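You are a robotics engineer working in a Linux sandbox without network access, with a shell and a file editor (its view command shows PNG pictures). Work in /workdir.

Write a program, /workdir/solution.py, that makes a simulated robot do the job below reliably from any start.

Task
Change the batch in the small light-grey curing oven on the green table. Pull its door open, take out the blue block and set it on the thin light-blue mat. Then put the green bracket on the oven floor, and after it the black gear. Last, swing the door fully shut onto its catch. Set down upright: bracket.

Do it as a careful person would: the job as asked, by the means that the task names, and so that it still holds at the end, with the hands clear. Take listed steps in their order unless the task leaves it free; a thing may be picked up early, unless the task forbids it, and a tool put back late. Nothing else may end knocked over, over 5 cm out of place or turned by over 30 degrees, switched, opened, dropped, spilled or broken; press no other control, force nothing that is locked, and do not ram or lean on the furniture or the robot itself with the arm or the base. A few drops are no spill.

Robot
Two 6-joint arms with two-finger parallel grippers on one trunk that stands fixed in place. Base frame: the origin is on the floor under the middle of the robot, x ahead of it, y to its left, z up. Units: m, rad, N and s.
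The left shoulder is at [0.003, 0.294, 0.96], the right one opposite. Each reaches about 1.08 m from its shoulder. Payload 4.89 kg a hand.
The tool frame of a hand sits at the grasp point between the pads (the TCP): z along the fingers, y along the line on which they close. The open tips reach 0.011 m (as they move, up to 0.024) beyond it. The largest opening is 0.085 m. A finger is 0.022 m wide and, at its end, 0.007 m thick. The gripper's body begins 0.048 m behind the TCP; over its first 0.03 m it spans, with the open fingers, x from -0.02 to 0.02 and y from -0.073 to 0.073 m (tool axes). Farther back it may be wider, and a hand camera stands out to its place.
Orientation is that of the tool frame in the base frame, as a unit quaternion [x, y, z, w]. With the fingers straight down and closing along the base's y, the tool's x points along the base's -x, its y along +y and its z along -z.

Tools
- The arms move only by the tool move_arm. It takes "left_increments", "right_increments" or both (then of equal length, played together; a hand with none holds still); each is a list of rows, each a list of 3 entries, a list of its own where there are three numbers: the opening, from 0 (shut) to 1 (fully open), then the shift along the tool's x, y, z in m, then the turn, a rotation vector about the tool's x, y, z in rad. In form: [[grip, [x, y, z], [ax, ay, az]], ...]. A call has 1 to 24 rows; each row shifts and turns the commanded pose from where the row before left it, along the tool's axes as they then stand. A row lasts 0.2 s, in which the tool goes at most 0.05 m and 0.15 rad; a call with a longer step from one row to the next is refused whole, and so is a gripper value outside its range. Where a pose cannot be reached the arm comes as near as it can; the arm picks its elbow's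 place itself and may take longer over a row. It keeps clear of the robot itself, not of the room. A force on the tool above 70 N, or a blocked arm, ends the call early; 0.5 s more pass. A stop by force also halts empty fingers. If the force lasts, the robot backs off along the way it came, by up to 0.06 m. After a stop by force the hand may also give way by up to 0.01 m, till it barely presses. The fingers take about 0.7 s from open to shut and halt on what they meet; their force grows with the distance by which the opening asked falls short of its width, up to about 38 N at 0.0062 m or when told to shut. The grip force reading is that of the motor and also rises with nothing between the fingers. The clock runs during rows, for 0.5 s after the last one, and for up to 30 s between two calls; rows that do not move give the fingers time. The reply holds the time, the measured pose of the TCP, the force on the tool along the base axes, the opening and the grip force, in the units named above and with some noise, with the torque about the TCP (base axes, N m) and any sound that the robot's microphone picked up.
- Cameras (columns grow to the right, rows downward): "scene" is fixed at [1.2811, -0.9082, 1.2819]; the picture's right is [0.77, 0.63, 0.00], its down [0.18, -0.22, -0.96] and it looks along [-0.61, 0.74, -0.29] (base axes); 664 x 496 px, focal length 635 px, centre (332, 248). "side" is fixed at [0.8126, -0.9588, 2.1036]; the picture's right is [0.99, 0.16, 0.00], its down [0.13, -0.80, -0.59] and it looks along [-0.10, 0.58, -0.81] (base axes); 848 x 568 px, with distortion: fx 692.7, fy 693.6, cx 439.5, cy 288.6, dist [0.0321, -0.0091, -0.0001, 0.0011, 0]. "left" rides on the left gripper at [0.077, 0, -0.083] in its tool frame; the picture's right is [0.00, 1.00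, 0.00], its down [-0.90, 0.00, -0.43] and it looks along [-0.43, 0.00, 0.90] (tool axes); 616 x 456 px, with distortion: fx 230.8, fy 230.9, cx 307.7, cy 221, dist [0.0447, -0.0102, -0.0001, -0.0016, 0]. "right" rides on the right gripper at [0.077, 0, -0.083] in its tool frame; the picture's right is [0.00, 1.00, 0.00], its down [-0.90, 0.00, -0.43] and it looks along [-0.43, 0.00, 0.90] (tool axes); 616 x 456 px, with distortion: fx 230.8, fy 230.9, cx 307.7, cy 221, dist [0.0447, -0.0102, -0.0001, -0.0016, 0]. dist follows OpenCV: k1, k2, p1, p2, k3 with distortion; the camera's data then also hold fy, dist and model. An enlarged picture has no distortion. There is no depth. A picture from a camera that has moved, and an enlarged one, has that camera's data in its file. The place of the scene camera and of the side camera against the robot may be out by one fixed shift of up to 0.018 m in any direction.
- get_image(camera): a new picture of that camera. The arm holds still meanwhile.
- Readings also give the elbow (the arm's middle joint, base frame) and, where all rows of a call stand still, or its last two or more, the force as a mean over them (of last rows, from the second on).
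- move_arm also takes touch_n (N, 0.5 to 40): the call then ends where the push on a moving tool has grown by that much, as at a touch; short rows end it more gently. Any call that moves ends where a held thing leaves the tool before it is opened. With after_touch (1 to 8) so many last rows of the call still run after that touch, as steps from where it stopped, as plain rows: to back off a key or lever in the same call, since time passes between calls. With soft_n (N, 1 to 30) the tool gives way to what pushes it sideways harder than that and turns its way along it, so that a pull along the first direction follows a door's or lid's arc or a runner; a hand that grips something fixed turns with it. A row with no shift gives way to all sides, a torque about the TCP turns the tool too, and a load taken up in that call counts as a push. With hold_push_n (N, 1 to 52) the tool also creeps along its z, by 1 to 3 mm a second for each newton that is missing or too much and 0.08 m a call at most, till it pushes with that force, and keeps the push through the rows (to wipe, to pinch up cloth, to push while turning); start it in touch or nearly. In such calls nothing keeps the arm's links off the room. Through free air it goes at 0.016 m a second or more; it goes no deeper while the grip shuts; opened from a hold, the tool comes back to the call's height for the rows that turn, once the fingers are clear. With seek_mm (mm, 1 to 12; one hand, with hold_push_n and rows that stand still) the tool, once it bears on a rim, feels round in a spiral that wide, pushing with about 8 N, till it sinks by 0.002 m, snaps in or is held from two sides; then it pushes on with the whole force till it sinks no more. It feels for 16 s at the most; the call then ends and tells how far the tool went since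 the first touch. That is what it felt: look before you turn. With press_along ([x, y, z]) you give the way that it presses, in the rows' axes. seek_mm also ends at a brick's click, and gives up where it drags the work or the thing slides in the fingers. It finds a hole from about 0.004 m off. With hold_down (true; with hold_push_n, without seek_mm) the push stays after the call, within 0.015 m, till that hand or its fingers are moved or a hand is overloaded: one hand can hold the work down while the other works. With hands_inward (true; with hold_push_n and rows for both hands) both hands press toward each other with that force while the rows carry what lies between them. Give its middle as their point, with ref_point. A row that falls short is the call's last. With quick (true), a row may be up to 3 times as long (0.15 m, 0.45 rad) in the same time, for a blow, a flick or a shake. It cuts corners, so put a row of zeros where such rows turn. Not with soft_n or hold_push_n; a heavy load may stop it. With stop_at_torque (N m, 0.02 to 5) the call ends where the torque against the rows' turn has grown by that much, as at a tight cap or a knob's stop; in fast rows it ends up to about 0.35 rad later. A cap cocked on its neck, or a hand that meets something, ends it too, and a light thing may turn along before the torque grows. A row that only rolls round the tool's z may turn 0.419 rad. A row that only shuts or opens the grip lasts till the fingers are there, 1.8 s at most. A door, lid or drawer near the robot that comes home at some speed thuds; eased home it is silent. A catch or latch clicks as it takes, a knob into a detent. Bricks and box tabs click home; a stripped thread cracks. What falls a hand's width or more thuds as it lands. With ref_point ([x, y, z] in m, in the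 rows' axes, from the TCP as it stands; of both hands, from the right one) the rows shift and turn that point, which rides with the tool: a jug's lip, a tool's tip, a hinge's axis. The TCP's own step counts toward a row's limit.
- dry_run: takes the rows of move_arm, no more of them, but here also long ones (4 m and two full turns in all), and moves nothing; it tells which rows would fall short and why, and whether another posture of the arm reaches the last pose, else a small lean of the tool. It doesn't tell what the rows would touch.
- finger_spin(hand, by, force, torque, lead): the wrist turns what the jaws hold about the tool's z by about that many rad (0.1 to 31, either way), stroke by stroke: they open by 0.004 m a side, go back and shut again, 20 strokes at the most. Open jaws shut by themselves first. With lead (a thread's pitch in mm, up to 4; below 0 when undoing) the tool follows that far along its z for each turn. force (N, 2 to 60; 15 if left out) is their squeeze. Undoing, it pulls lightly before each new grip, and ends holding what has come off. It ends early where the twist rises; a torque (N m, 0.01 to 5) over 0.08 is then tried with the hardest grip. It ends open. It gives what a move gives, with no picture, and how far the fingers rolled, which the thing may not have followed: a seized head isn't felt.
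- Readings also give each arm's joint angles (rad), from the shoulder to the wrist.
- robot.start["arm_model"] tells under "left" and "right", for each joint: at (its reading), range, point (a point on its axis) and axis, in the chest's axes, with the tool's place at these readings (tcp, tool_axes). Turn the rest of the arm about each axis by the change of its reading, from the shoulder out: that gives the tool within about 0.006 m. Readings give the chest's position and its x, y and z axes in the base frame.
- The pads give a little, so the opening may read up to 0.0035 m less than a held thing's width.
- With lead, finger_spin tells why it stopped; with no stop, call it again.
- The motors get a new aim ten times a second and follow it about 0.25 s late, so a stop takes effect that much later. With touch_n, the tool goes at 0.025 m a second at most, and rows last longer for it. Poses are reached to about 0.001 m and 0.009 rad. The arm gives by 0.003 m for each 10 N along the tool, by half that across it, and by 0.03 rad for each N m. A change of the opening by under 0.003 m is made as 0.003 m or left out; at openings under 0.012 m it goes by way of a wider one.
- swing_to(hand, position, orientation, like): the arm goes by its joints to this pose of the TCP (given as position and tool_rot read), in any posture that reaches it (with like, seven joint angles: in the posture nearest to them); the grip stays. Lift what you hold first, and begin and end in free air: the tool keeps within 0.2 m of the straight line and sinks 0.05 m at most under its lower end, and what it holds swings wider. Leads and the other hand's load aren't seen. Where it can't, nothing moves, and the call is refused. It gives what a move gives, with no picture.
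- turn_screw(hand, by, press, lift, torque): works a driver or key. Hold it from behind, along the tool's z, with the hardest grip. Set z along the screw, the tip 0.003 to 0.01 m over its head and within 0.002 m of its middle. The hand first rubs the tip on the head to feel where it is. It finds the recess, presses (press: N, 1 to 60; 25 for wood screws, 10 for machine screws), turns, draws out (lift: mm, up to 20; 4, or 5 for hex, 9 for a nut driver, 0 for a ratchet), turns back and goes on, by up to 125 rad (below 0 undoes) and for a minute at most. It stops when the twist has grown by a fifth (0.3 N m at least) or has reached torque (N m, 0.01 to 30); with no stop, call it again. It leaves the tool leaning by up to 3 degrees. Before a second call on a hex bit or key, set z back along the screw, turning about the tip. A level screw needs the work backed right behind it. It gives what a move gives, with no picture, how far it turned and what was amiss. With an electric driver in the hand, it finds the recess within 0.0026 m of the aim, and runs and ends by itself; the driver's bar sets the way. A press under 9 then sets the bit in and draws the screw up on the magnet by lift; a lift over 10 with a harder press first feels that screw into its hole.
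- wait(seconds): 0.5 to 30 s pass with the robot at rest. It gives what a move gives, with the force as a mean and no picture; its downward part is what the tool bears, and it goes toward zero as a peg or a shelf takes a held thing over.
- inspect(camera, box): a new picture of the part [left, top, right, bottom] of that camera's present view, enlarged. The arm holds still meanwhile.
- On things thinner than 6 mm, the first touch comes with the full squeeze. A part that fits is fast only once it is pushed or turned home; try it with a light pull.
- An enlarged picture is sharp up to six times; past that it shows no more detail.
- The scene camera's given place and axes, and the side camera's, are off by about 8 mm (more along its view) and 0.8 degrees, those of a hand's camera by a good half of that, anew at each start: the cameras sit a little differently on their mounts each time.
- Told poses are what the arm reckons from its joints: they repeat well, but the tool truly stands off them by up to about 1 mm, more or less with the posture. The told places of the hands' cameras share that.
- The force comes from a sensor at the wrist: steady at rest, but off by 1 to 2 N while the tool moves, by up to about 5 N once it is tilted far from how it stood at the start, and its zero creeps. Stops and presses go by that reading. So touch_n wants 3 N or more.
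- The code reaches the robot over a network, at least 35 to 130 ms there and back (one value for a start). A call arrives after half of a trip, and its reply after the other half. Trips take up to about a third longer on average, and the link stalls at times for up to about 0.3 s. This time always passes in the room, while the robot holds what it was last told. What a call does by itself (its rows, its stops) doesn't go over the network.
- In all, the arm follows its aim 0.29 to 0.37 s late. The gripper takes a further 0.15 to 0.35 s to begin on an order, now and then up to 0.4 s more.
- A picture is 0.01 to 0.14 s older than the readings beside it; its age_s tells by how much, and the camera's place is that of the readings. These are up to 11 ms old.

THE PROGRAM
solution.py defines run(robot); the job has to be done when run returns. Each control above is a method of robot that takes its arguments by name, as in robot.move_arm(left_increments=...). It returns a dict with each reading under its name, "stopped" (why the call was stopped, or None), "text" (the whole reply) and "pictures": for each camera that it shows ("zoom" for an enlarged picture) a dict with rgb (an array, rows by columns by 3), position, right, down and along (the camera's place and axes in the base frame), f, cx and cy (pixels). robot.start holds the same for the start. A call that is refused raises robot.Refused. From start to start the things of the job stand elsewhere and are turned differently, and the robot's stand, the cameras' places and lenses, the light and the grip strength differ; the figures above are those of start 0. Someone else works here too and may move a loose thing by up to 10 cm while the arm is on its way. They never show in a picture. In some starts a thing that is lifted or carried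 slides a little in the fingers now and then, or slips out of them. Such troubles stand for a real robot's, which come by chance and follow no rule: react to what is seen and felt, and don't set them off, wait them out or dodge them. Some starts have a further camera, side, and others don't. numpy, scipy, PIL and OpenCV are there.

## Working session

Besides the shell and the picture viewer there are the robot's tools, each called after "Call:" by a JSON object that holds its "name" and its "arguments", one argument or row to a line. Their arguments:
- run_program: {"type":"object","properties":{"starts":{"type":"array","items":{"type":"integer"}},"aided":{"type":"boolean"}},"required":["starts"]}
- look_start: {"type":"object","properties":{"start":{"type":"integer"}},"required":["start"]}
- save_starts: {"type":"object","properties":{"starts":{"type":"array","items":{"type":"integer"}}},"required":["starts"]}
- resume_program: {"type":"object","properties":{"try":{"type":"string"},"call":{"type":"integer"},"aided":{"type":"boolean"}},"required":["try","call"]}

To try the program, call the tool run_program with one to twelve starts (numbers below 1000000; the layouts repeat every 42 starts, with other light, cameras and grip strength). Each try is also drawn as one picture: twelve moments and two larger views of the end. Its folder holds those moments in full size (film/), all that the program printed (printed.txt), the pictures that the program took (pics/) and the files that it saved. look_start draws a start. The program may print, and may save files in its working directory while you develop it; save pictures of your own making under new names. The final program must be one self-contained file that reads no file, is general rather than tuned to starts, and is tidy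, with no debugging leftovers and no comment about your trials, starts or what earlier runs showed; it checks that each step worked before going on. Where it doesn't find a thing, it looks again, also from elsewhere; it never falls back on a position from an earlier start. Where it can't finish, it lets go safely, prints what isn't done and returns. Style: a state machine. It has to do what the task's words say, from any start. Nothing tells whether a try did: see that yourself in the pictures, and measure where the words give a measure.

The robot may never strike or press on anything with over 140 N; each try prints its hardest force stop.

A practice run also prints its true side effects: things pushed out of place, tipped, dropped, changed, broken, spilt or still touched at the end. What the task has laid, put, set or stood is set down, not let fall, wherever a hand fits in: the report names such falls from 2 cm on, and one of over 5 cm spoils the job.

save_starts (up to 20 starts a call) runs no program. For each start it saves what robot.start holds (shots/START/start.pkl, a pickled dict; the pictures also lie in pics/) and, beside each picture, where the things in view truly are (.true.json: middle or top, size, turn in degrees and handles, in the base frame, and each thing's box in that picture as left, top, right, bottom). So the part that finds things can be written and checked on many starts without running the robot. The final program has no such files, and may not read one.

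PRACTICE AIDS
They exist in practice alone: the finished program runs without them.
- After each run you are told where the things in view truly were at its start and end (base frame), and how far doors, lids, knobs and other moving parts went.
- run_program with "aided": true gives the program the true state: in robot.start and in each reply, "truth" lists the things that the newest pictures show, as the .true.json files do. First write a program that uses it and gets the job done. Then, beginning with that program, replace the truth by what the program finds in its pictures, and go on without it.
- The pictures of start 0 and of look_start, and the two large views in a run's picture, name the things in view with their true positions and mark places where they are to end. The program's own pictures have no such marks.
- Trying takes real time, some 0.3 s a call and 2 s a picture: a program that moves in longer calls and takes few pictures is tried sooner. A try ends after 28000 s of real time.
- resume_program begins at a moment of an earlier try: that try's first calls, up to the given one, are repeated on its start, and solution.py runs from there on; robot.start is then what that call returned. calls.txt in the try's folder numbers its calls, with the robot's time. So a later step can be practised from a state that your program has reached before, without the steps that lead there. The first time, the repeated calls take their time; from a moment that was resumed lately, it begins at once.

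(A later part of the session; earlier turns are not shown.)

View /workdir/dev/m1.png

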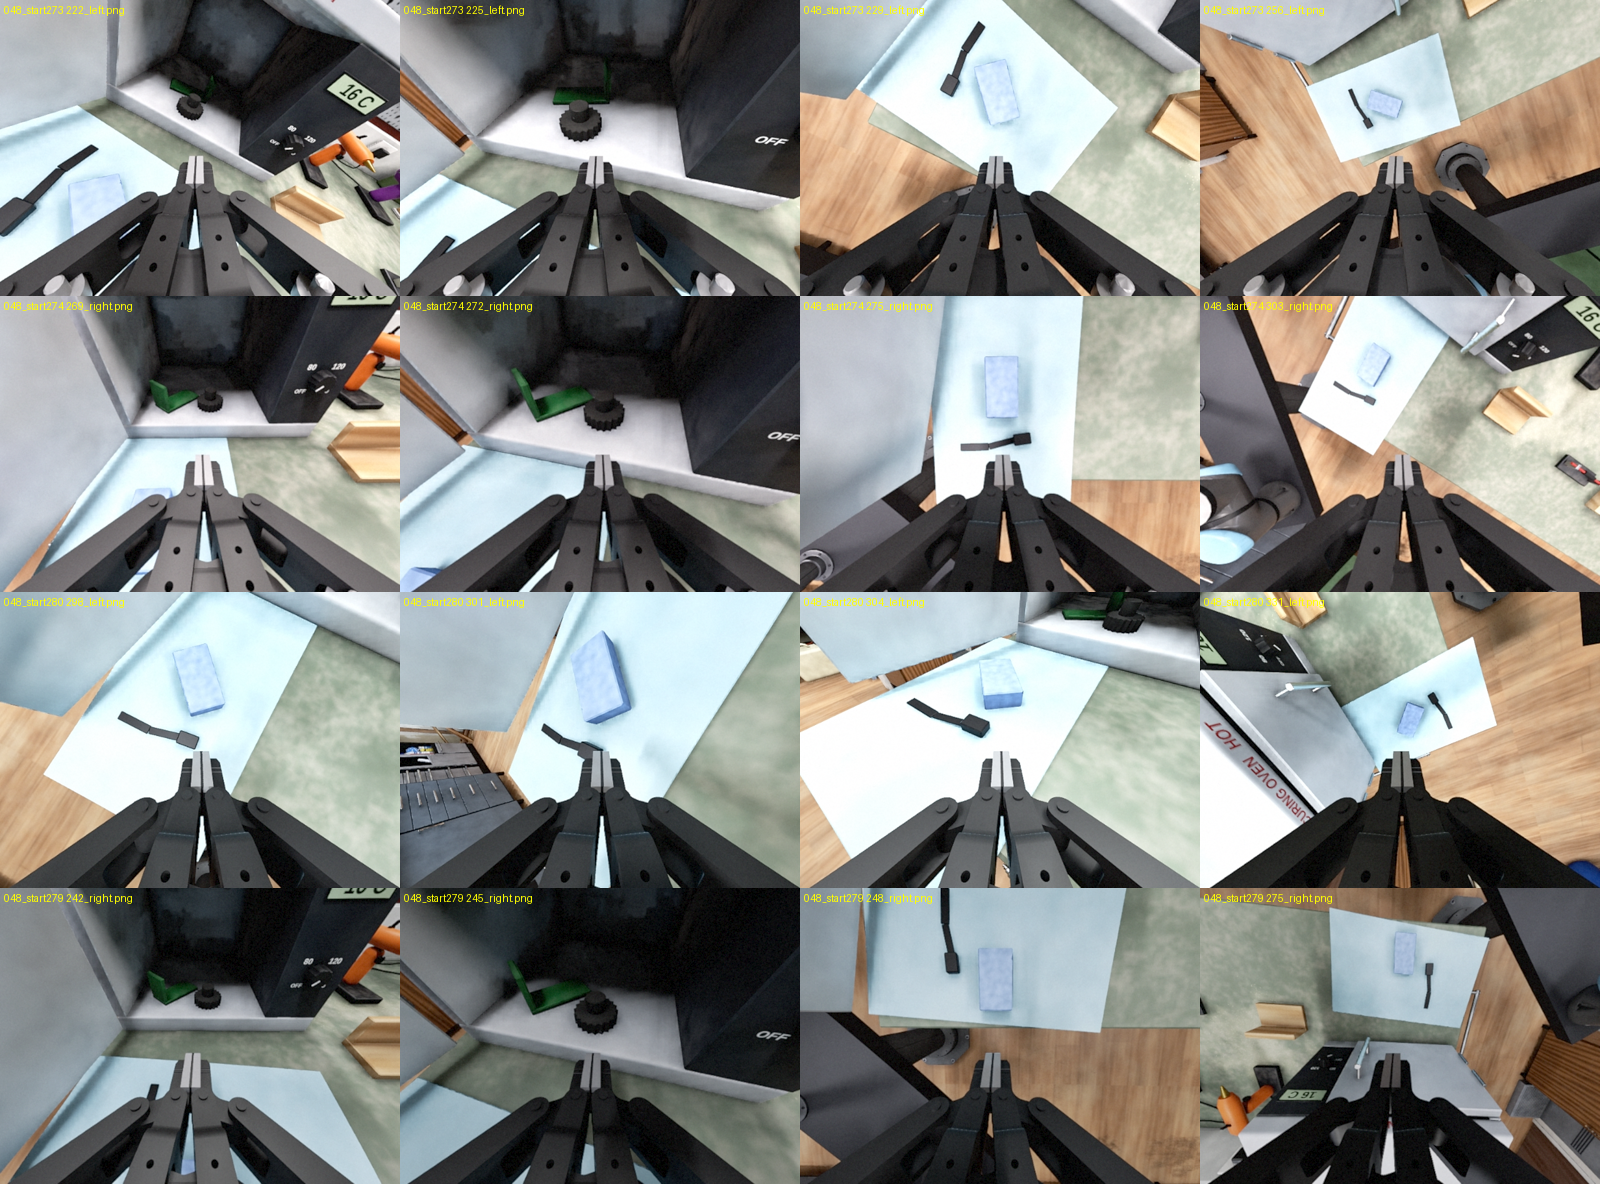

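Call:
{"name": "run_program", "arguments": {
  "starts": [282,283,284,285,286,287,288,289,290,291,292,293],
  "aided": false
}}

```text
start 282: the program ran to its end; ended at 379 s after 212 calls; force stops 0; side effects: none; picture: runs/049_start282/film.png
truly, at the start (base frame, m): curing oven door middle [0.786, 0.034, 1.049], turned to 0.0 degrees (shut 0.0, open 105.0); powder-coated block middle [0.959, 0.219, 0.952], turned 115.0 degrees; repair mat middle [0.592, -0.041, 0.901], turned 135.0 degrees; freshly painted bracket middle [0.864, -0.364, 0.93], turned -97.0 degrees; greasy gear middle [0.812, -0.27, 0.92], turned -127.0 degrees; strap buckle middle [0.533, -0.078, 0.909], turned 143.0 degrees
truly, at the end (base frame, m): curing oven door middle [0.786, 0.034, 1.049], turned to 0.0 degrees (shut 0.0, open 105.0); powder-coated block middle [0.612, -0.032, 0.915], turned 90.0 degrees; repair mat middle [0.592, -0.041, 0.901], turned 135.0 degrees; freshly painted bracket middle [0.826, 0.137, 0.97], turned 1.0 degrees; floor of the curing oven top [0.898, 0.134, 0.94], turned -45.0 degrees; greasy gear middle [0.886, 0.053, 0.96], turned -126.0 degrees; curing oven dial middle [0.926, -0.106, 1.03], turned to -0.0 degrees (shut 0.0, open 270.0); strap buckle middle [0.533, -0.078, 0.909], turned 143.0 degrees
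truly, parts that move: curing oven door turns from 0 (shut) to 105 (open) degrees: 0 at the start, 0 to 101.3 on the way, 0 at the end; curing oven dial turns from 0 (shut) to 270 (open) degrees: -0 at the start, -0 to -0 on the way, -0 at the end; glue gun switch turns from 0 (shut) to 50 (open) degrees: -0 at the start, -0 to -0 on the way, -0 at the end; assembly table left top drawer slides from 0 (shut) to 383 (open) mm: 0 at the start, 0 to 0 on the way, 0 at the end; assembly table left second drawer slides from 0 (shut) to 383 (open) mm: 0 at the start, 0 to 0 on the way, 0 at the end; glue gun trigger slides from 0 (shut) to 3 (open) mm: -0 at the start, -0 to -0 on the way, -0 at the end; assembly table left third drawer slides from 0 (shut) to 383 (open) mm: 0 at the start, 0 to 0 on the way, 0 at the end
Done: the block is on the mat, the bracket and the gear are in the oven, and its door is shut.

start 283: the program ran to its end; ended at 461 s after 239 calls; force stops 0; side effects: none; picture: runs/049_start283/film.png
truly, at the start (base frame, m): curing oven door middle [0.644, 0.034, 1.049], turned to 0.0 degrees (shut 0.0, open 105.0); repair mat middle [0.515, -0.095, 0.901], turned 40.0 degrees; freshly painted bracket middle [0.741, -0.366, 0.93], turned 17.0 degrees; greasy gear middle [0.894, -0.151, 0.92], turned -71.0 degrees; strap buckle middle [0.483, -0.032, 0.909], turned 48.0 degrees; curing oven dial middle [0.785, -0.106, 1.03], turned to -0.0 degrees (shut 0.0, open 270.0)
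truly, at the end (base frame, m): curing oven door middle [0.644, 0.034, 1.049], turned to 0.0 degrees (shut 0.0, open 105.0); powder-coated block middle [0.533, -0.118, 0.915], turned 31.0 degrees; repair mat middle [0.515, -0.095, 0.901], turned 40.0 degrees; freshly painted bracket middle [0.687, 0.136, 0.97], turned 0.0 degrees; floor of the curing oven top [0.757, 0.134, 0.94], turned -45.0 degrees; greasy gear middle [0.725, 0.068, 0.96], turned 135.0 degrees; curing oven dial middle [0.785, -0.106, 1.03], turned to -0.0 degrees (shut 0.0, open 270.0); strap buckle middle [0.483, -0.032, 0.909], turned 48.0 degrees
truly, parts that move: curing oven door turns from 0 (shut) to 105 (open) degrees: 0 at the start, 0 to 101.2 on the way, 0 at the end; curing oven dial turns from 0 (shut) to 270 (open) degrees: -0 at the start, -0 to -0 on the way, -0 at the end; glue stick slides from 0 (shut) to 45 (open) mm: 0 at the start, 0 to 0 on the way, 0 at the end; assembly table left top drawer slides from 0 (shut) to 383 (open) mm: 0 at the start, 0 to 0 on the way, 0 at the end; assembly table left second drawer slides from 0 (shut) to 383 (open) mm: 0 at the start, 0 to 0 on the way, 0 at the end; glue gun trigger slides from 0 (shut) to 3 (open) mm: -0 at the start, -0 to -0 on the way, -0 at the end
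Done: the block is on the mat, the bracket and the gear are in the oven, and its door is shut.

start 284: the program ran to its end; ended at 538 s after 322 calls; force stops 0; side effects: none; picture: runs/049_start284/film.png
truly, at the start (base frame, m): curing oven door middle [0.879, 0.568, 1.049], turned to 0.0 degrees (shut 0.0, open 105.0); repair mat middle [0.669, 0.586, 0.901], turned -3.0 degrees; freshly painted bracket middle [0.624, 0.072, 0.93], turned 89.0 degrees; greasy gear middle [0.727, 0.067, 0.92], turned 177.0 degrees
truly, at the end (base frame, m): curing oven door middle [0.879, 0.568, 1.049], turned to 0.0 degrees (shut 0.0, open 105.0); powder-coated block middle [0.668, 0.565, 0.915], turned 45.0 degrees; repair mat middle [0.669, 0.586, 0.901], turned -3.0 degrees; freshly painted bracket middle [1.002, 0.611, 0.97], turned 120.0 degrees; floor of the curing oven top [1.03, 0.56, 0.94], turned -90.0 degrees; greasy gear middle [0.943, 0.561, 0.96], turned -152.0 degrees; strap buckle middle [0.688, 0.654, 0.909], turned 5.0 degrees; curing oven dial middle [0.88, 0.37, 1.03], turned to -0.0 degrees (shut 0.0, open 270.0)
truly, parts that move: curing oven door turns from 0 (shut) to 105 (open) degrees: 0 at the start, 0 to 101.9 on the way, 0 at the end; curing oven dial turns from 0 (shut) to 270 (open) degrees: -0 at the start, -0 to -0 on the way, -0 at the end; glue gun switch turns from 0 (shut) to 50 (open) degrees: -0 at the start, -0 to -0 on the way, -0 at the end; glue gun trigger slides from 0 (shut) to 3 (open) mm: -0 at the start, -0 to -0 on the way, -0 at the end; assembly table left top drawer slides from 0 (shut) to 383 (open) mm: 0 at the start, 0 to 0 on the way, 0 at the end; glue stick slides from 0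 (shut) to 45 (open) mm: 0 at the start, 0 to 0 on the way, 0 at the end; heat gun switch turns from 0 (shut) to 50 (open) degrees: -0 at the start, -0 to -0 on the way, -0 at the end; assembly table left second drawer slides from 0 (shut) to 383 (open) mm: 0 at the start, 0 to 0 on the way, 0 at the end
Done: the block is on the mat, the bracket and the gear are in the oven, and its door is shut.

start 285: the program ran to its end; ended at 423 s after 234 calls; force stops 0; side effects: none; picture: runs/049_start285/film.png
truly, at the start (base frame, m): curing oven door middle [0.644, 0.034, 1.049], turned to 0.0 degrees (shut 0.0, open 105.0); powder-coated block middle [0.838, 0.19, 0.952], turned 129.0 degrees; repair mat middle [0.502, -0.144, 0.901], turned -135.0 degrees; freshly painted bracket middle [0.743, -0.302, 0.93], turned 60.0 degrees; greasy gear middle [0.755, -0.419, 0.92], turned -104.0 degrees; strap buckle middle [0.54, -0.204, 0.909], turned -127.0 degrees
truly, at the end (base frame, m): curing oven door middle [0.644, 0.034, 1.049], turned to 0.0 degrees (shut 0.0, open 105.0); powder-coated block middle [0.5, -0.14, 0.915], turned 45.0 degrees; repair mat middle [0.502, -0.144, 0.901], turned -135.0 degrees; freshly painted bracket middle [0.757, 0.066, 0.97], turned 91.0 degrees; floor of the curing oven top [0.757, 0.134, 0.94], turned -45.0 degrees; greasy gear middle [0.675, 0.124, 0.96], turned -104.0 degrees; curing oven dial middle [0.785, -0.106, 1.03], turned to -0.0 degrees (shut 0.0, open 270.0); strap buckle middle [0.54, -0.204, 0.909], turned -127.0 degrees
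truly, parts that move: curing oven door turns from 0 (shut) to 105 (open) degrees: 0 at the start, 0 to 101.5 on the way, 0 at the end; curing oven dial turns from 0 (shut) to 270 (open) degrees: -0 at the start, -0 to -0 on the way, -0 at the end; glue gun switch turns from 0 (shut) to 50 (open) degrees: -0 at the start, -0 to -0 on the way, -0 at the end; glue gun trigger slides from 0 (shut) to 3 (open) mm: -0 at the start, -0 to -0 on the way, -0 at the end; glue stick slides from 0 (shut) to 45 (open) mm: 0 at the start, 0 to 0 on the way, 0 at the end; assembly table left top drawer slides from 0 (shut) to 383 (open) mm: 0 at the start, 0 to 0 on the way, 0 at the end; assembly table left second drawer slides from 0 (shut) to 383 (open) mm: 0 at the start, 0 to 0 on the way, 0 at the end; assembly table left third drawer slides from 0 (shut) to 383 (open) mm: 0 at the start, 0 to 0 on the way, 0 at the end
Done: the block is on the mat, the bracket and the gear are in the oven, and its door is shut.

start 286: the program ran to its end; ended at 1811 s after 1261 calls; force stops 0; side effects: none; picture: runs/049_start286/film.png
truly, at the start (base frame, m): curing oven door middle [0.679, -0.432, 1.049], turned to 0.0 degrees (shut 0.0, open 105.0); powder-coated block middle [0.836, -0.472, 0.952], turned 116.0 degrees; repair mat middle [0.49, -0.388, 0.901], turned 90.0 degrees; freshly painted bracket middle [0.424, -0.568, 0.93], turned 156.0 degrees; floor of the curing oven top [0.83, -0.44, 0.94], turned -90.0 degrees; greasy gear middle [0.402, -0.845, 0.92], turned 120.0 degrees; curing oven dial middle [0.68, -0.63, 1.03], turned to -0.0 degrees (shut 0.0, open 270.0); strap buckle middle [0.422, -0.373, 0.909], turned 98.0 degrees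; wooden box corner middle [0.62, -0.773, 0.935], turned -90.0 degrees; assembly table left top drawer middle [0.56, -0.58, 0.786], slid to 0.0 (shut 0.0, open 0.383)
truly, at the end (base frame, m): curing oven door middle [0.522, -0.259, 1.049], turned to 102.5 degrees (shut 0.0, open 105.0); powder-coated block middle [0.485, -0.369, 0.915], turned 165.0 degrees; repair mat middle [0.49, -0.388, 0.901], turned 90.0 degrees; freshly painted bracket middle [0.825, -0.413, 0.97], turned 106.0 degrees; floor of the curing oven top [0.83, -0.44, 0.94], turned -90.0 degrees; greasy gear middle [0.742, -0.44, 0.96], turned -14.0 degrees; strap buckle middle [0.422, -0.373, 0.909], turned 98.0 degrees; curing oven dial middle [0.68, -0.63, 1.03], turned to -0.0 degrees (shut 0.0, open 270.0); assembly table left top drawer middle [0.56, -0.58, 0.786], slid to 0.0 (shut 0.0, open 0.383)
truly, parts that move: curing oven door turns from 0 (shut) to 105 (open) degrees: 0 at the start, 0 to 102.5 on the way, 102.5 at the end; curing oven dial turns from 0 (shut) to 270 (open) degrees: -0 at the start, -0 to -0 on the way, -0 at the end; assembly table left top drawer slides from 0 (shut) to 383 (open) mm: 0 at the start, 0 to 0 on the way, 0 at the end; glue gun switch turns from 0 (shut) to 50 (open) degrees: -0 at the start, -0 to -0 on the way, -0 at the end; glue gun trigger slides from 0 (shut) to 3 (open) mm: -0 at the start, -0 to -0 on the way, -0 at the end; glue stick slides from 0 (shut) to 45 (open) mm: 0 at the start, 0 to 0 on the way, 0 at the end; assembly table left second drawer slides from 0 (shut) to 383 (open) mm: 0 at the start, 0 to 0 on the way, 0 at the end; assembly table left third drawer slides from 0 (shut) to 383 (open) mm: 0 at the start, 0 to 0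 on the way, 0 at the end
Trouble: the block isn't to be seen
Trouble: the block isn't to be seen
Trouble: the block isn't to be seen
Trouble: the block isn't to be seen
Trouble: the block isn't to be seen
Trouble: the block isn't to be seen
Trouble: the block isn't to be seen
Trouble: the block isn't to be seen
Trouble: the block isn't to be seen
Trouble: the block isn't to be seen
Trouble: the block isn't to be seen
Trouble: the block isn't to be seen
Trouble: the block isn't to be seen
Not done: the block isn't on the mat; the door isn't known to be shut on its catch.

start 287: the program ran to its end; ended at 527 s after 283 calls; force stops 0; side effects: none; picture: runs/049_start287/film.png
truly, at the start (base frame, m): curing oven door middle [0.929, 0.318, 1.049], turned to 0.0 degrees (shut 0.0, open 105.0); powder-coated block middle [1.011, 0.261, 0.952], turned -54.0 degrees; repair mat middle [0.751, 0.343, 0.901], turned -15.0 degrees; freshly painted bracket middle [0.683, 0.077, 0.93], turned -9.0 degrees; greasy gear middle [0.653, -0.052, 0.92], turned 66.0 degrees; strap buckle middle [0.783, 0.406, 0.909], turned -7.0 degrees
truly, at the end (base frame, m): curing oven door middle [0.929, 0.318, 1.049], turned to 0.0 degrees (shut 0.0, open 105.0); powder-coated block middle [0.748, 0.337, 0.915], turned 30.0 degrees; repair mat middle [0.751, 0.343, 0.901], turned -15.0 degrees; freshly painted bracket middle [1.075, 0.337, 0.97], turned 105.0 degrees; floor of the curing oven top [1.08, 0.31, 0.94], turned -90.0 degrees; greasy gear middle [0.993, 0.312, 0.96], turned 96.0 degrees; strap buckle middle [0.783, 0.406, 0.909], turned -7.0 degrees; curing oven dial middle [0.93, 0.12, 1.03], turned to -0.0 degrees (shut 0.0, open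 270.0)
truly, parts that move: curing oven door turns from 0 (shut) to 105 (open) degrees: 0 at the start, 0 to 102 on the way, 0 at the end; curing oven dial turns from 0 (shut) to 270 (open) degrees: -0 at the start, -0 to -0 on the way, -0 at the end; glue gun switch turns from 0 (shut) to 50 (open) degrees: -0 at the start, -0 to -0 on the way, -0 at the end; glue gun trigger slides from 0 (shut) to 3 (open) mm: -0 at the start, -0 to -0 on the way, -0 at the end; assembly table left top drawer slides from 0 (shut) to 383 (open) mm: 0 at the start, 0 to 0 on the way, 0 at the end; glue stick slides from 0 (shut) to 45 (open) mm: 0 at the start, 0 to 0 on the way, 0 at the end; assembly table left second drawer slides from 0 (shut) to 383 (open) mm: 0 at the start, 0 to 0 on the way, 0 at the end; assembly table left third drawer slides from 0 (shut) to 383 (open) mm: 0 at the start, 0 to 0 on the way, 0 at the end
Done: the block is on the mat, the bracket and the gear are in the oven, and its door is shut.

start 288: the program ran to its end; ended at 453 s after 251 calls; force stops 0; side effects: none; picture: runs/049_start288/film.png
truly, at the start (base frame, m): curing oven door middle [0.574, 0.882, 1.049], turned to 0.0 degrees (shut 0.0, open 105.0); repair mat middle [0.468, 0.727, 0.901], turned -157.0 degrees; freshly painted bracket middle [0.71, 0.469, 0.93], turned -179.0 degrees; floor of the curing oven top [0.686, 0.983, 0.94], turned -45.0 degrees; greasy gear middle [0.704, 0.691, 0.92], turned 9.0 degrees; strap buckle middle [0.481, 0.658, 0.909], turned -149.0 degrees; curing oven dial middle [0.714, 0.742, 1.03], turned to -0.0 degrees (shut 0.0, open 270.0); wooden box corner middle [0.794, 0.578, 0.935], turned -45.0 degrees
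truly, at the end (base frame, m): curing oven door middle [0.574, 0.882, 1.049], turned to 0.0 degrees (shut 0.0, open 105.0); powder-coated block middle [0.45, 0.751, 0.915], turned -105.0 degrees; repair mat middle [0.468, 0.727, 0.901], turned -157.0 degrees; freshly painted bracket middle [0.619, 0.988, 0.97], turned 0.0 degrees; floor of the curing oven top [0.686, 0.983, 0.94], turned -45.0 degrees; greasy gear middle [0.657, 0.921, 0.96], turned 24.0 degrees; curing oven dial middle [0.714, 0.742, 1.03], turned to -0.0 degrees (shut 0.0, open 270.0); strap buckle middle [0.481, 0.658, 0.909], turned -149.0 degrees
truly, parts that move: curing oven door turns from 0 (shut) to 105 (open) degrees: 0 at the start, 0 to 102.2 on the way, 0 at the end; curing oven dial turns from 0 (shut) to 270 (open) degrees: -0 at the start, -0 to -0 on the way, -0 at the end; glue gun switch turns from 0 (shut) to 50 (open) degrees: -0 at the start, -0 to -0 on the way, -0 at the end; glue gun trigger slides from 0 (shut) to 3 (open) mm: -0 at the start, -0 to -0 on the way, -0 at the end; glue stick slides from 0 (shut) to 45 (open) mm: 0 at the start, 0 to 0 on the way, 0 at the end; heat gun switch turns from 0 (shut) to 50 (open) degrees: -0 at the start, -0 to -0 on the way, -0 at the end; assembly table left top drawer slides from 0 (shut) to 383 (open) mm: 0 at the start, 0 to 0 on the way, 0 at the end; assembly table left second drawer slides from 0 (shut) to 383 (open) mm: 0 at the start, 0 to 0 on the way, 0 at the end
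Done: the block is on the mat, the bracket and the gear are in the oven, and its door is shut.

start 289: the program ran to its end; ended at 424 s after 231 calls; force stops 0; side effects: none; picture: runs/049_start289/film.png
truly, at the start (base frame, m): curing oven door middle [0.786, -0.037, 1.049], turned to 0.0 degrees (shut 0.0, open 105.0); powder-coated block middle [0.919, 0.157, 0.952], turned -7.0 degrees; repair mat middle [0.678, -0.213, 0.901], turned 53.0 degrees; freshly painted bracket middle [0.832, -0.484, 0.93], turned -77.0 degrees; floor of the curing oven top [0.898, 0.064, 0.94], turned -45.0 degrees; greasy gear middle [0.968, -0.483, 0.92], turned -125.0 degrees; strap buckle middle [0.632, -0.159, 0.909], turned 61.0 degrees
truly, at the end (base frame, m): curing oven door middle [0.786, -0.037, 1.049], turned to 0.0 degrees (shut 0.0, open 105.0); powder-coated block middle [0.695, -0.234, 0.915], turned 15.0 degrees; repair mat middle [0.678, -0.213, 0.901], turned 53.0 degrees; freshly painted bracket middle [0.83, 0.07, 0.97], turned 1.0 degrees; floor of the curing oven top [0.898, 0.064, 0.94], turned -45.0 degrees; greasy gear middle [0.87, 0.002, 0.96], turned -95.0 degrees; curing oven dial middle [0.926, -0.177, 1.03], turned to -0.0 degrees (shut 0.0, open 270.0); strap buckle middle [0.632, -0.159, 0.909], turned 61.0 degrees
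truly, parts that move: curing oven door turns from 0 (shut) to 105 (open) degrees: 0 at the start, 0 to 102.9 on the way, 0 at the end; curing oven dial turns from 0 (shut) to 270 (open) degrees: -0 at the start, -0 to -0 on the way, -0 at the end; glue gun switch turns from 0 (shut) to 50 (open) degrees: -0 at the start, -0 to -0 on the way, -0 at the end; glue gun trigger slides from 0 (shut) to 3 (open) mm: -0 at the start, -0 to -0 on the way, -0 at the end; assembly table left top drawer slides from 0 (shut) to 383 (open) mm: 0 at the start, 0 to 0 on the way, 0 at the end; glue stick slides from 0 (shut) to 45 (open) mm: 0 at the start, 0 to 0 on the way, 0 at the end; assembly table left second drawer slides from 0 (shut) to 383 (open) mm: 0 at the start, 0 to 0 on the way, 0 at the end; assembly table left third drawer slides from 0 (shut) to 383 (open) mm: 0 at the start, 0 to 0 on the way, 0 at the end
Done: the block is on the mat, the bracket and the gear are in the oven, and its door is shut.

start 290: the program ran to its end; ended at 447 s after 251 calls; force stops 0; side effects: none; picture: runs/049_start290/film.png
truly, at the start (base frame, m): curing oven door middle [0.929, 0.318, 1.049], turned to 0.0 degrees (shut 0.0, open 105.0); repair mat middle [0.755, 0.245, 0.901], turned -162.0 degrees; freshly painted bracket middle [0.645, -0.195, 0.93], turned 115.0 degrees; greasy gear middle [0.776, -0.212, 0.92], turned -81.0 degrees
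truly, at the end (base frame, m): curing oven door middle [0.929, 0.318, 1.049], turned to 0.0 degrees (shut 0.0, open 105.0); powder-coated block middle [0.76, 0.248, 0.915], turned 15.0 degrees; repair mat middle [0.755, 0.245, 0.901], turned -162.0 degrees; freshly painted bracket middle [1.072, 0.336, 0.97], turned 105.0 degrees; floor of the curing oven top [1.08, 0.31, 0.94], turned -90.0 degrees; greasy gear middle [0.997, 0.311, 0.96], turned -51.0 degrees; strap buckle middle [0.762, 0.175, 0.909], turned -154.0 degrees; curing oven dial middle [0.93, 0.12, 1.03], turned to -0.0 degrees (shut 0.0, open 270.0)
truly, parts that move: curing oven door turns from 0 (shut) to 105 (open) degrees: 0 at the start, 0 to 102.2 on the way, 0 at the end; curing oven dial turns from 0 (shut) to 270 (open) degrees: -0 at the start, -0 to -0 on the way, -0 at the end; glue gun switch turns from 0 (shut) to 50 (open) degrees: -0 at the start, -0 to -0 on the way, -0 at the end; assembly table left top drawer slides from 0 (shut) to 383 (open) mm: 0 at the start, 0 to 0 on the way, 0 at the end; glue stick slides from 0 (shut) to 45 (open) mm: 0 at the start, 0 to 0 on the way, 0 at the end; glue gun trigger slides from 0 (shut) to 3 (open) mm: -0 at the start, -0 to -0 on the way, -0 at the end; assembly table left second drawer slides from 0 (shut) to 383 (open) mm: 0 at the start, 0 to 0 on the way, 0 at the end; assembly table left third drawer slides from 0 (shut) to 383 (open) mm: 0 at the start, 0 to 0 on the way, 0 at the end
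Done: the block is on the mat, the bracket and the gear are in the oven, and its door is shut.

start 291: the program ran to its end; ended at 482 s after 265 calls; force stops 0; side effects: none; picture: runs/049_start291/film.png
truly, at the start (base frame, m): curing oven door middle [0.503, 0.882, 1.049], turned to 0.0 degrees (shut 0.0, open 105.0); powder-coated block middle [0.629, 1.019, 0.952], turned -21.0 degrees; repair mat middle [0.378, 0.735, 0.901], turned -140.0 degrees; freshly painted bracket middle [0.638, 0.417, 0.93], turned -139.0 degrees; greasy gear middle [0.574, 0.488, 0.92], turned -166.0 degrees
truly, at the end (base frame, m): curing oven door middle [0.503, 0.882, 1.049], turned to 0.0 degrees (shut 0.0, open 105.0); powder-coated block middle [0.362, 0.751, 0.915], turned 76.0 degrees; repair mat middle [0.378, 0.735, 0.901], turned -140.0 degrees; freshly painted bracket middle [0.544, 0.986, 0.97], turned 0.0 degrees; floor of the curing oven top [0.615, 0.983, 0.94], turned -45.0 degrees; greasy gear middle [0.588, 0.888, 0.96], turned -136.0 degrees; curing oven dial middle [0.644, 0.742, 1.03], turned to -0.0 degrees (shut 0.0, open 270.0); strap buckle middle [0.41, 0.673, 0.909], turned -132.0 degrees
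truly, parts that move: curing oven door turns from 0 (shut) to 105 (open) degrees: 0 at the start, 0 to 102 on the way, 0 at the end; curing oven dial turns from 0 (shut) to 270 (open) degrees: -0 at the start, -0 to -0 on the way, -0 at the end; glue gun switch turns from 0 (shut) to 50 (open) degrees: -0 at the start, -0 to -0 on the way, -0 at the end; glue gun trigger slides from 0 (shut) to 3 (open) mm: -0 at the start, -0 to -0 on the way, -0 at the end; heat gun switch turns from 0 (shut) to 50 (open) degrees: -0 at the start, -0 to -0 on the way, -0 at the end; glue stick slides from 0 (shut) to 45 (open) mm: 0 at the start, 0 to 0 on the way, 0 at the end; assembly table left top drawer slides from 0 (shut) to 383 (open) mm: 0 at the start, 0 to 0 on the way, 0 at the end; assembly table left second drawer slides from 0 (shut) to 383 (open) mm: 0 at the start, 0 to 0 on the way, 0 at the end
Done: the block is on the mat, the bracket and the gear are in the oven, and its door is shut.

start 292: the program ran to its end; ended at 381 s after 215 calls; force stops 0; side effects: none; picture: runs/049_start292/film.png
truly, at the start (base frame, m): curing oven door middle [0.786, 0.104, 1.049], turned to 0.0 degrees (shut 0.0, open 105.0); powder-coated block middle [0.904, 0.107, 0.952], turned -136.0 degrees; repair mat middle [0.64, -0.019, 0.901], turned 135.0 degrees; freshly painted bracket middle [0.766, -0.293, 0.93], turned -35.0 degrees; greasy gear middle [0.933, -0.39, 0.92], turned -54.0 degrees; strap buckle middle [0.582, -0.056, 0.909], turned 143.0 degrees
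truly, at the end (base frame, m): curing oven door middle [0.786, 0.104, 1.049], turned to 0.0 degrees (shut 0.0, open 105.0); powder-coated block middle [0.619, -0.002, 0.915], turned -135.0 degrees; repair mat middle [0.64, -0.019, 0.901], turned 135.0 degrees; freshly painted bracket middle [0.83, 0.208, 0.97], turned 0.0 degrees; floor of the curing oven top [0.898, 0.205, 0.94], turned -45.0 degrees; greasy gear middle [0.873, 0.11, 0.96], turned 16.0 degrees; strap buckle middle [0.582, -0.056, 0.909], turned 143.0 degrees; curing oven dial middle [0.926, -0.036, 1.03], turned to -0.0 degrees (shut 0.0, open 270.0)
truly, parts that move: curing oven door turns from 0 (shut) to 105 (open) degrees: 0 at the start, 0 to 102.8 on the way, 0 at the end; curing oven dial turns from 0 (shut) to 270 (open) degrees: -0 at the start, -0 to -0 on the way, -0 at the end; glue gun switch turns from 0 (shut) to 50 (open) degrees: -0 at the start, -0 to -0 on the way, -0 at the end; glue gun trigger slides from 0 (shut) to 3 (open) mm: -0 at the start, -0 to -0 on the way, -0 at the end; assembly table left top drawer slides from 0 (shut) to 383 (open) mm: 0 at the start, 0 to 0 on the way, 0 at the end; assembly table left second drawer slides from 0 (shut) to 383 (open) mm: 0 at the start, 0 to 0 on the way, 0 at the end; assembly table left third drawer slides from 0 (shut) to 383 (open) mm: 0 at the start, 0 to 0 on the way, 0 at the end
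Done: the block is on the mat, the bracket and the gear are in the oven, and its door is shut.

start 293: the program ran to its end; ended at 324 s after 170 calls; force stops 0; side effects: none; picture: runs/049_start293/film.png
truly, at the start (base frame, m): curing oven door middle [0.715, 0.104, 1.049], turned to 0.0 degrees (shut 0.0, open 105.0); powder-coated block middle [0.78, 0.163, 0.952], turned 92.0 degrees; repair mat middle [0.585, -0.034, 0.901], turned 135.0 degrees; freshly painted bracket middle [0.835, -0.349, 0.93], turned -169.0 degrees; greasy gear middle [0.756, -0.193, 0.92], turned 2.0 degrees; strap buckle middle [0.526, -0.071, 0.909], turned 143.0 degrees
truly, at the end (base frame, m): curing oven door middle [0.715, 0.104, 1.049], turned to 0.0 degrees (shut 0.0, open 105.0); powder-coated block middle [0.597, -0.013, 0.915], turned 75.0 degrees; repair mat middle [0.585, -0.034, 0.901], turned 135.0 degrees; freshly painted bracket middle [0.828, 0.137, 0.97], turned 105.0 degrees; greasy gear middle [0.745, 0.194, 0.96], turned -57.0 degrees; strap buckle middle [0.526, -0.071, 0.909], turned 143.0 degrees; curing oven dial middle [0.856, -0.036, 1.03], turned to -0.0 degrees (shut 0.0, open 270.0)
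truly, parts that move: curing oven door turns from 0 (shut) to 105 (open) degrees: 0 at the start, 0 to 102.4 on the way, 0 at the end; curing oven dial turns from 0 (shut) to 270 (open) degrees: -0 at the start, -0 to -0 on the way, -0 at the end; glue gun switch turns from 0 (shut) to 50 (open) degrees: -0 at the start, -0 to -0 on the way, -0 at the end; glue gun trigger slides from 0 (shut) to 3 (open) mm: -0 at the start, -0 to -0 on the way, -0 at the end; glue stick slides from 0 (shut) to 45 (open) mm: 0 at the start, 0 to 0 on the way, 0 at the end; assembly table left top drawer slides from 0 (shut) to 383 (open) mm: 0 at the start, 0 to 0 on the way, 0 at the end; assembly table left second drawer slides from 0 (shut) to 383 (open) mm: 0 at the start, 0 to 0 on the way, 0 at the end; assembly table left third drawer slides from 0 (shut) to 383 (open) mm: 0 at the start, 0 to 0 on the way, 0 at the end
Done: the block is on the mat, the bracket and the gear are in the oven, and its door is shut.
```

```bash
cd /workdir; md5sum solution.py dev/final_v2.py; wc -l src/*.py; ls runs/049_start286; cat runs/049_start286/printed.txt | head -80; ls runs/049_start286/pics | wc -l
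```

```text
012271911a9a602ae7df42b8edb5e391  solution.py
012271911a9a602ae7df42b8edb5e391  dev/final_v2.py
   162 src/a_base.py
   148 src/b_arm.py
   237 src/c_world.py
    96 src/d_motion.py
   181 src/e_oven.py
   145 src/f_things.py
   318 src/g_sight.py
   449 src/h_plans.py
   517 src/i_job.py
  2253 total
calls.txt
film
film.png
pics
printed.txt
solution.py
Trouble: the block isn't to be seen
Trouble: the block isn't to be seen
Trouble: the block isn't to be seen
Trouble: the block isn't to be seen
Trouble: the block isn't to be seen
Trouble: the block isn't to be seen
Trouble: the block isn't to be seen
Trouble: the block isn't to be seen
Trouble: the block isn't to be seen
Trouble: the block isn't to be seen
Trouble: the block isn't to be seen
Trouble: the block isn't to be seen
Trouble: the block isn't to be seen
Not done: the block isn't on the mat; the door isn't known to be shut on its catch.
884
```

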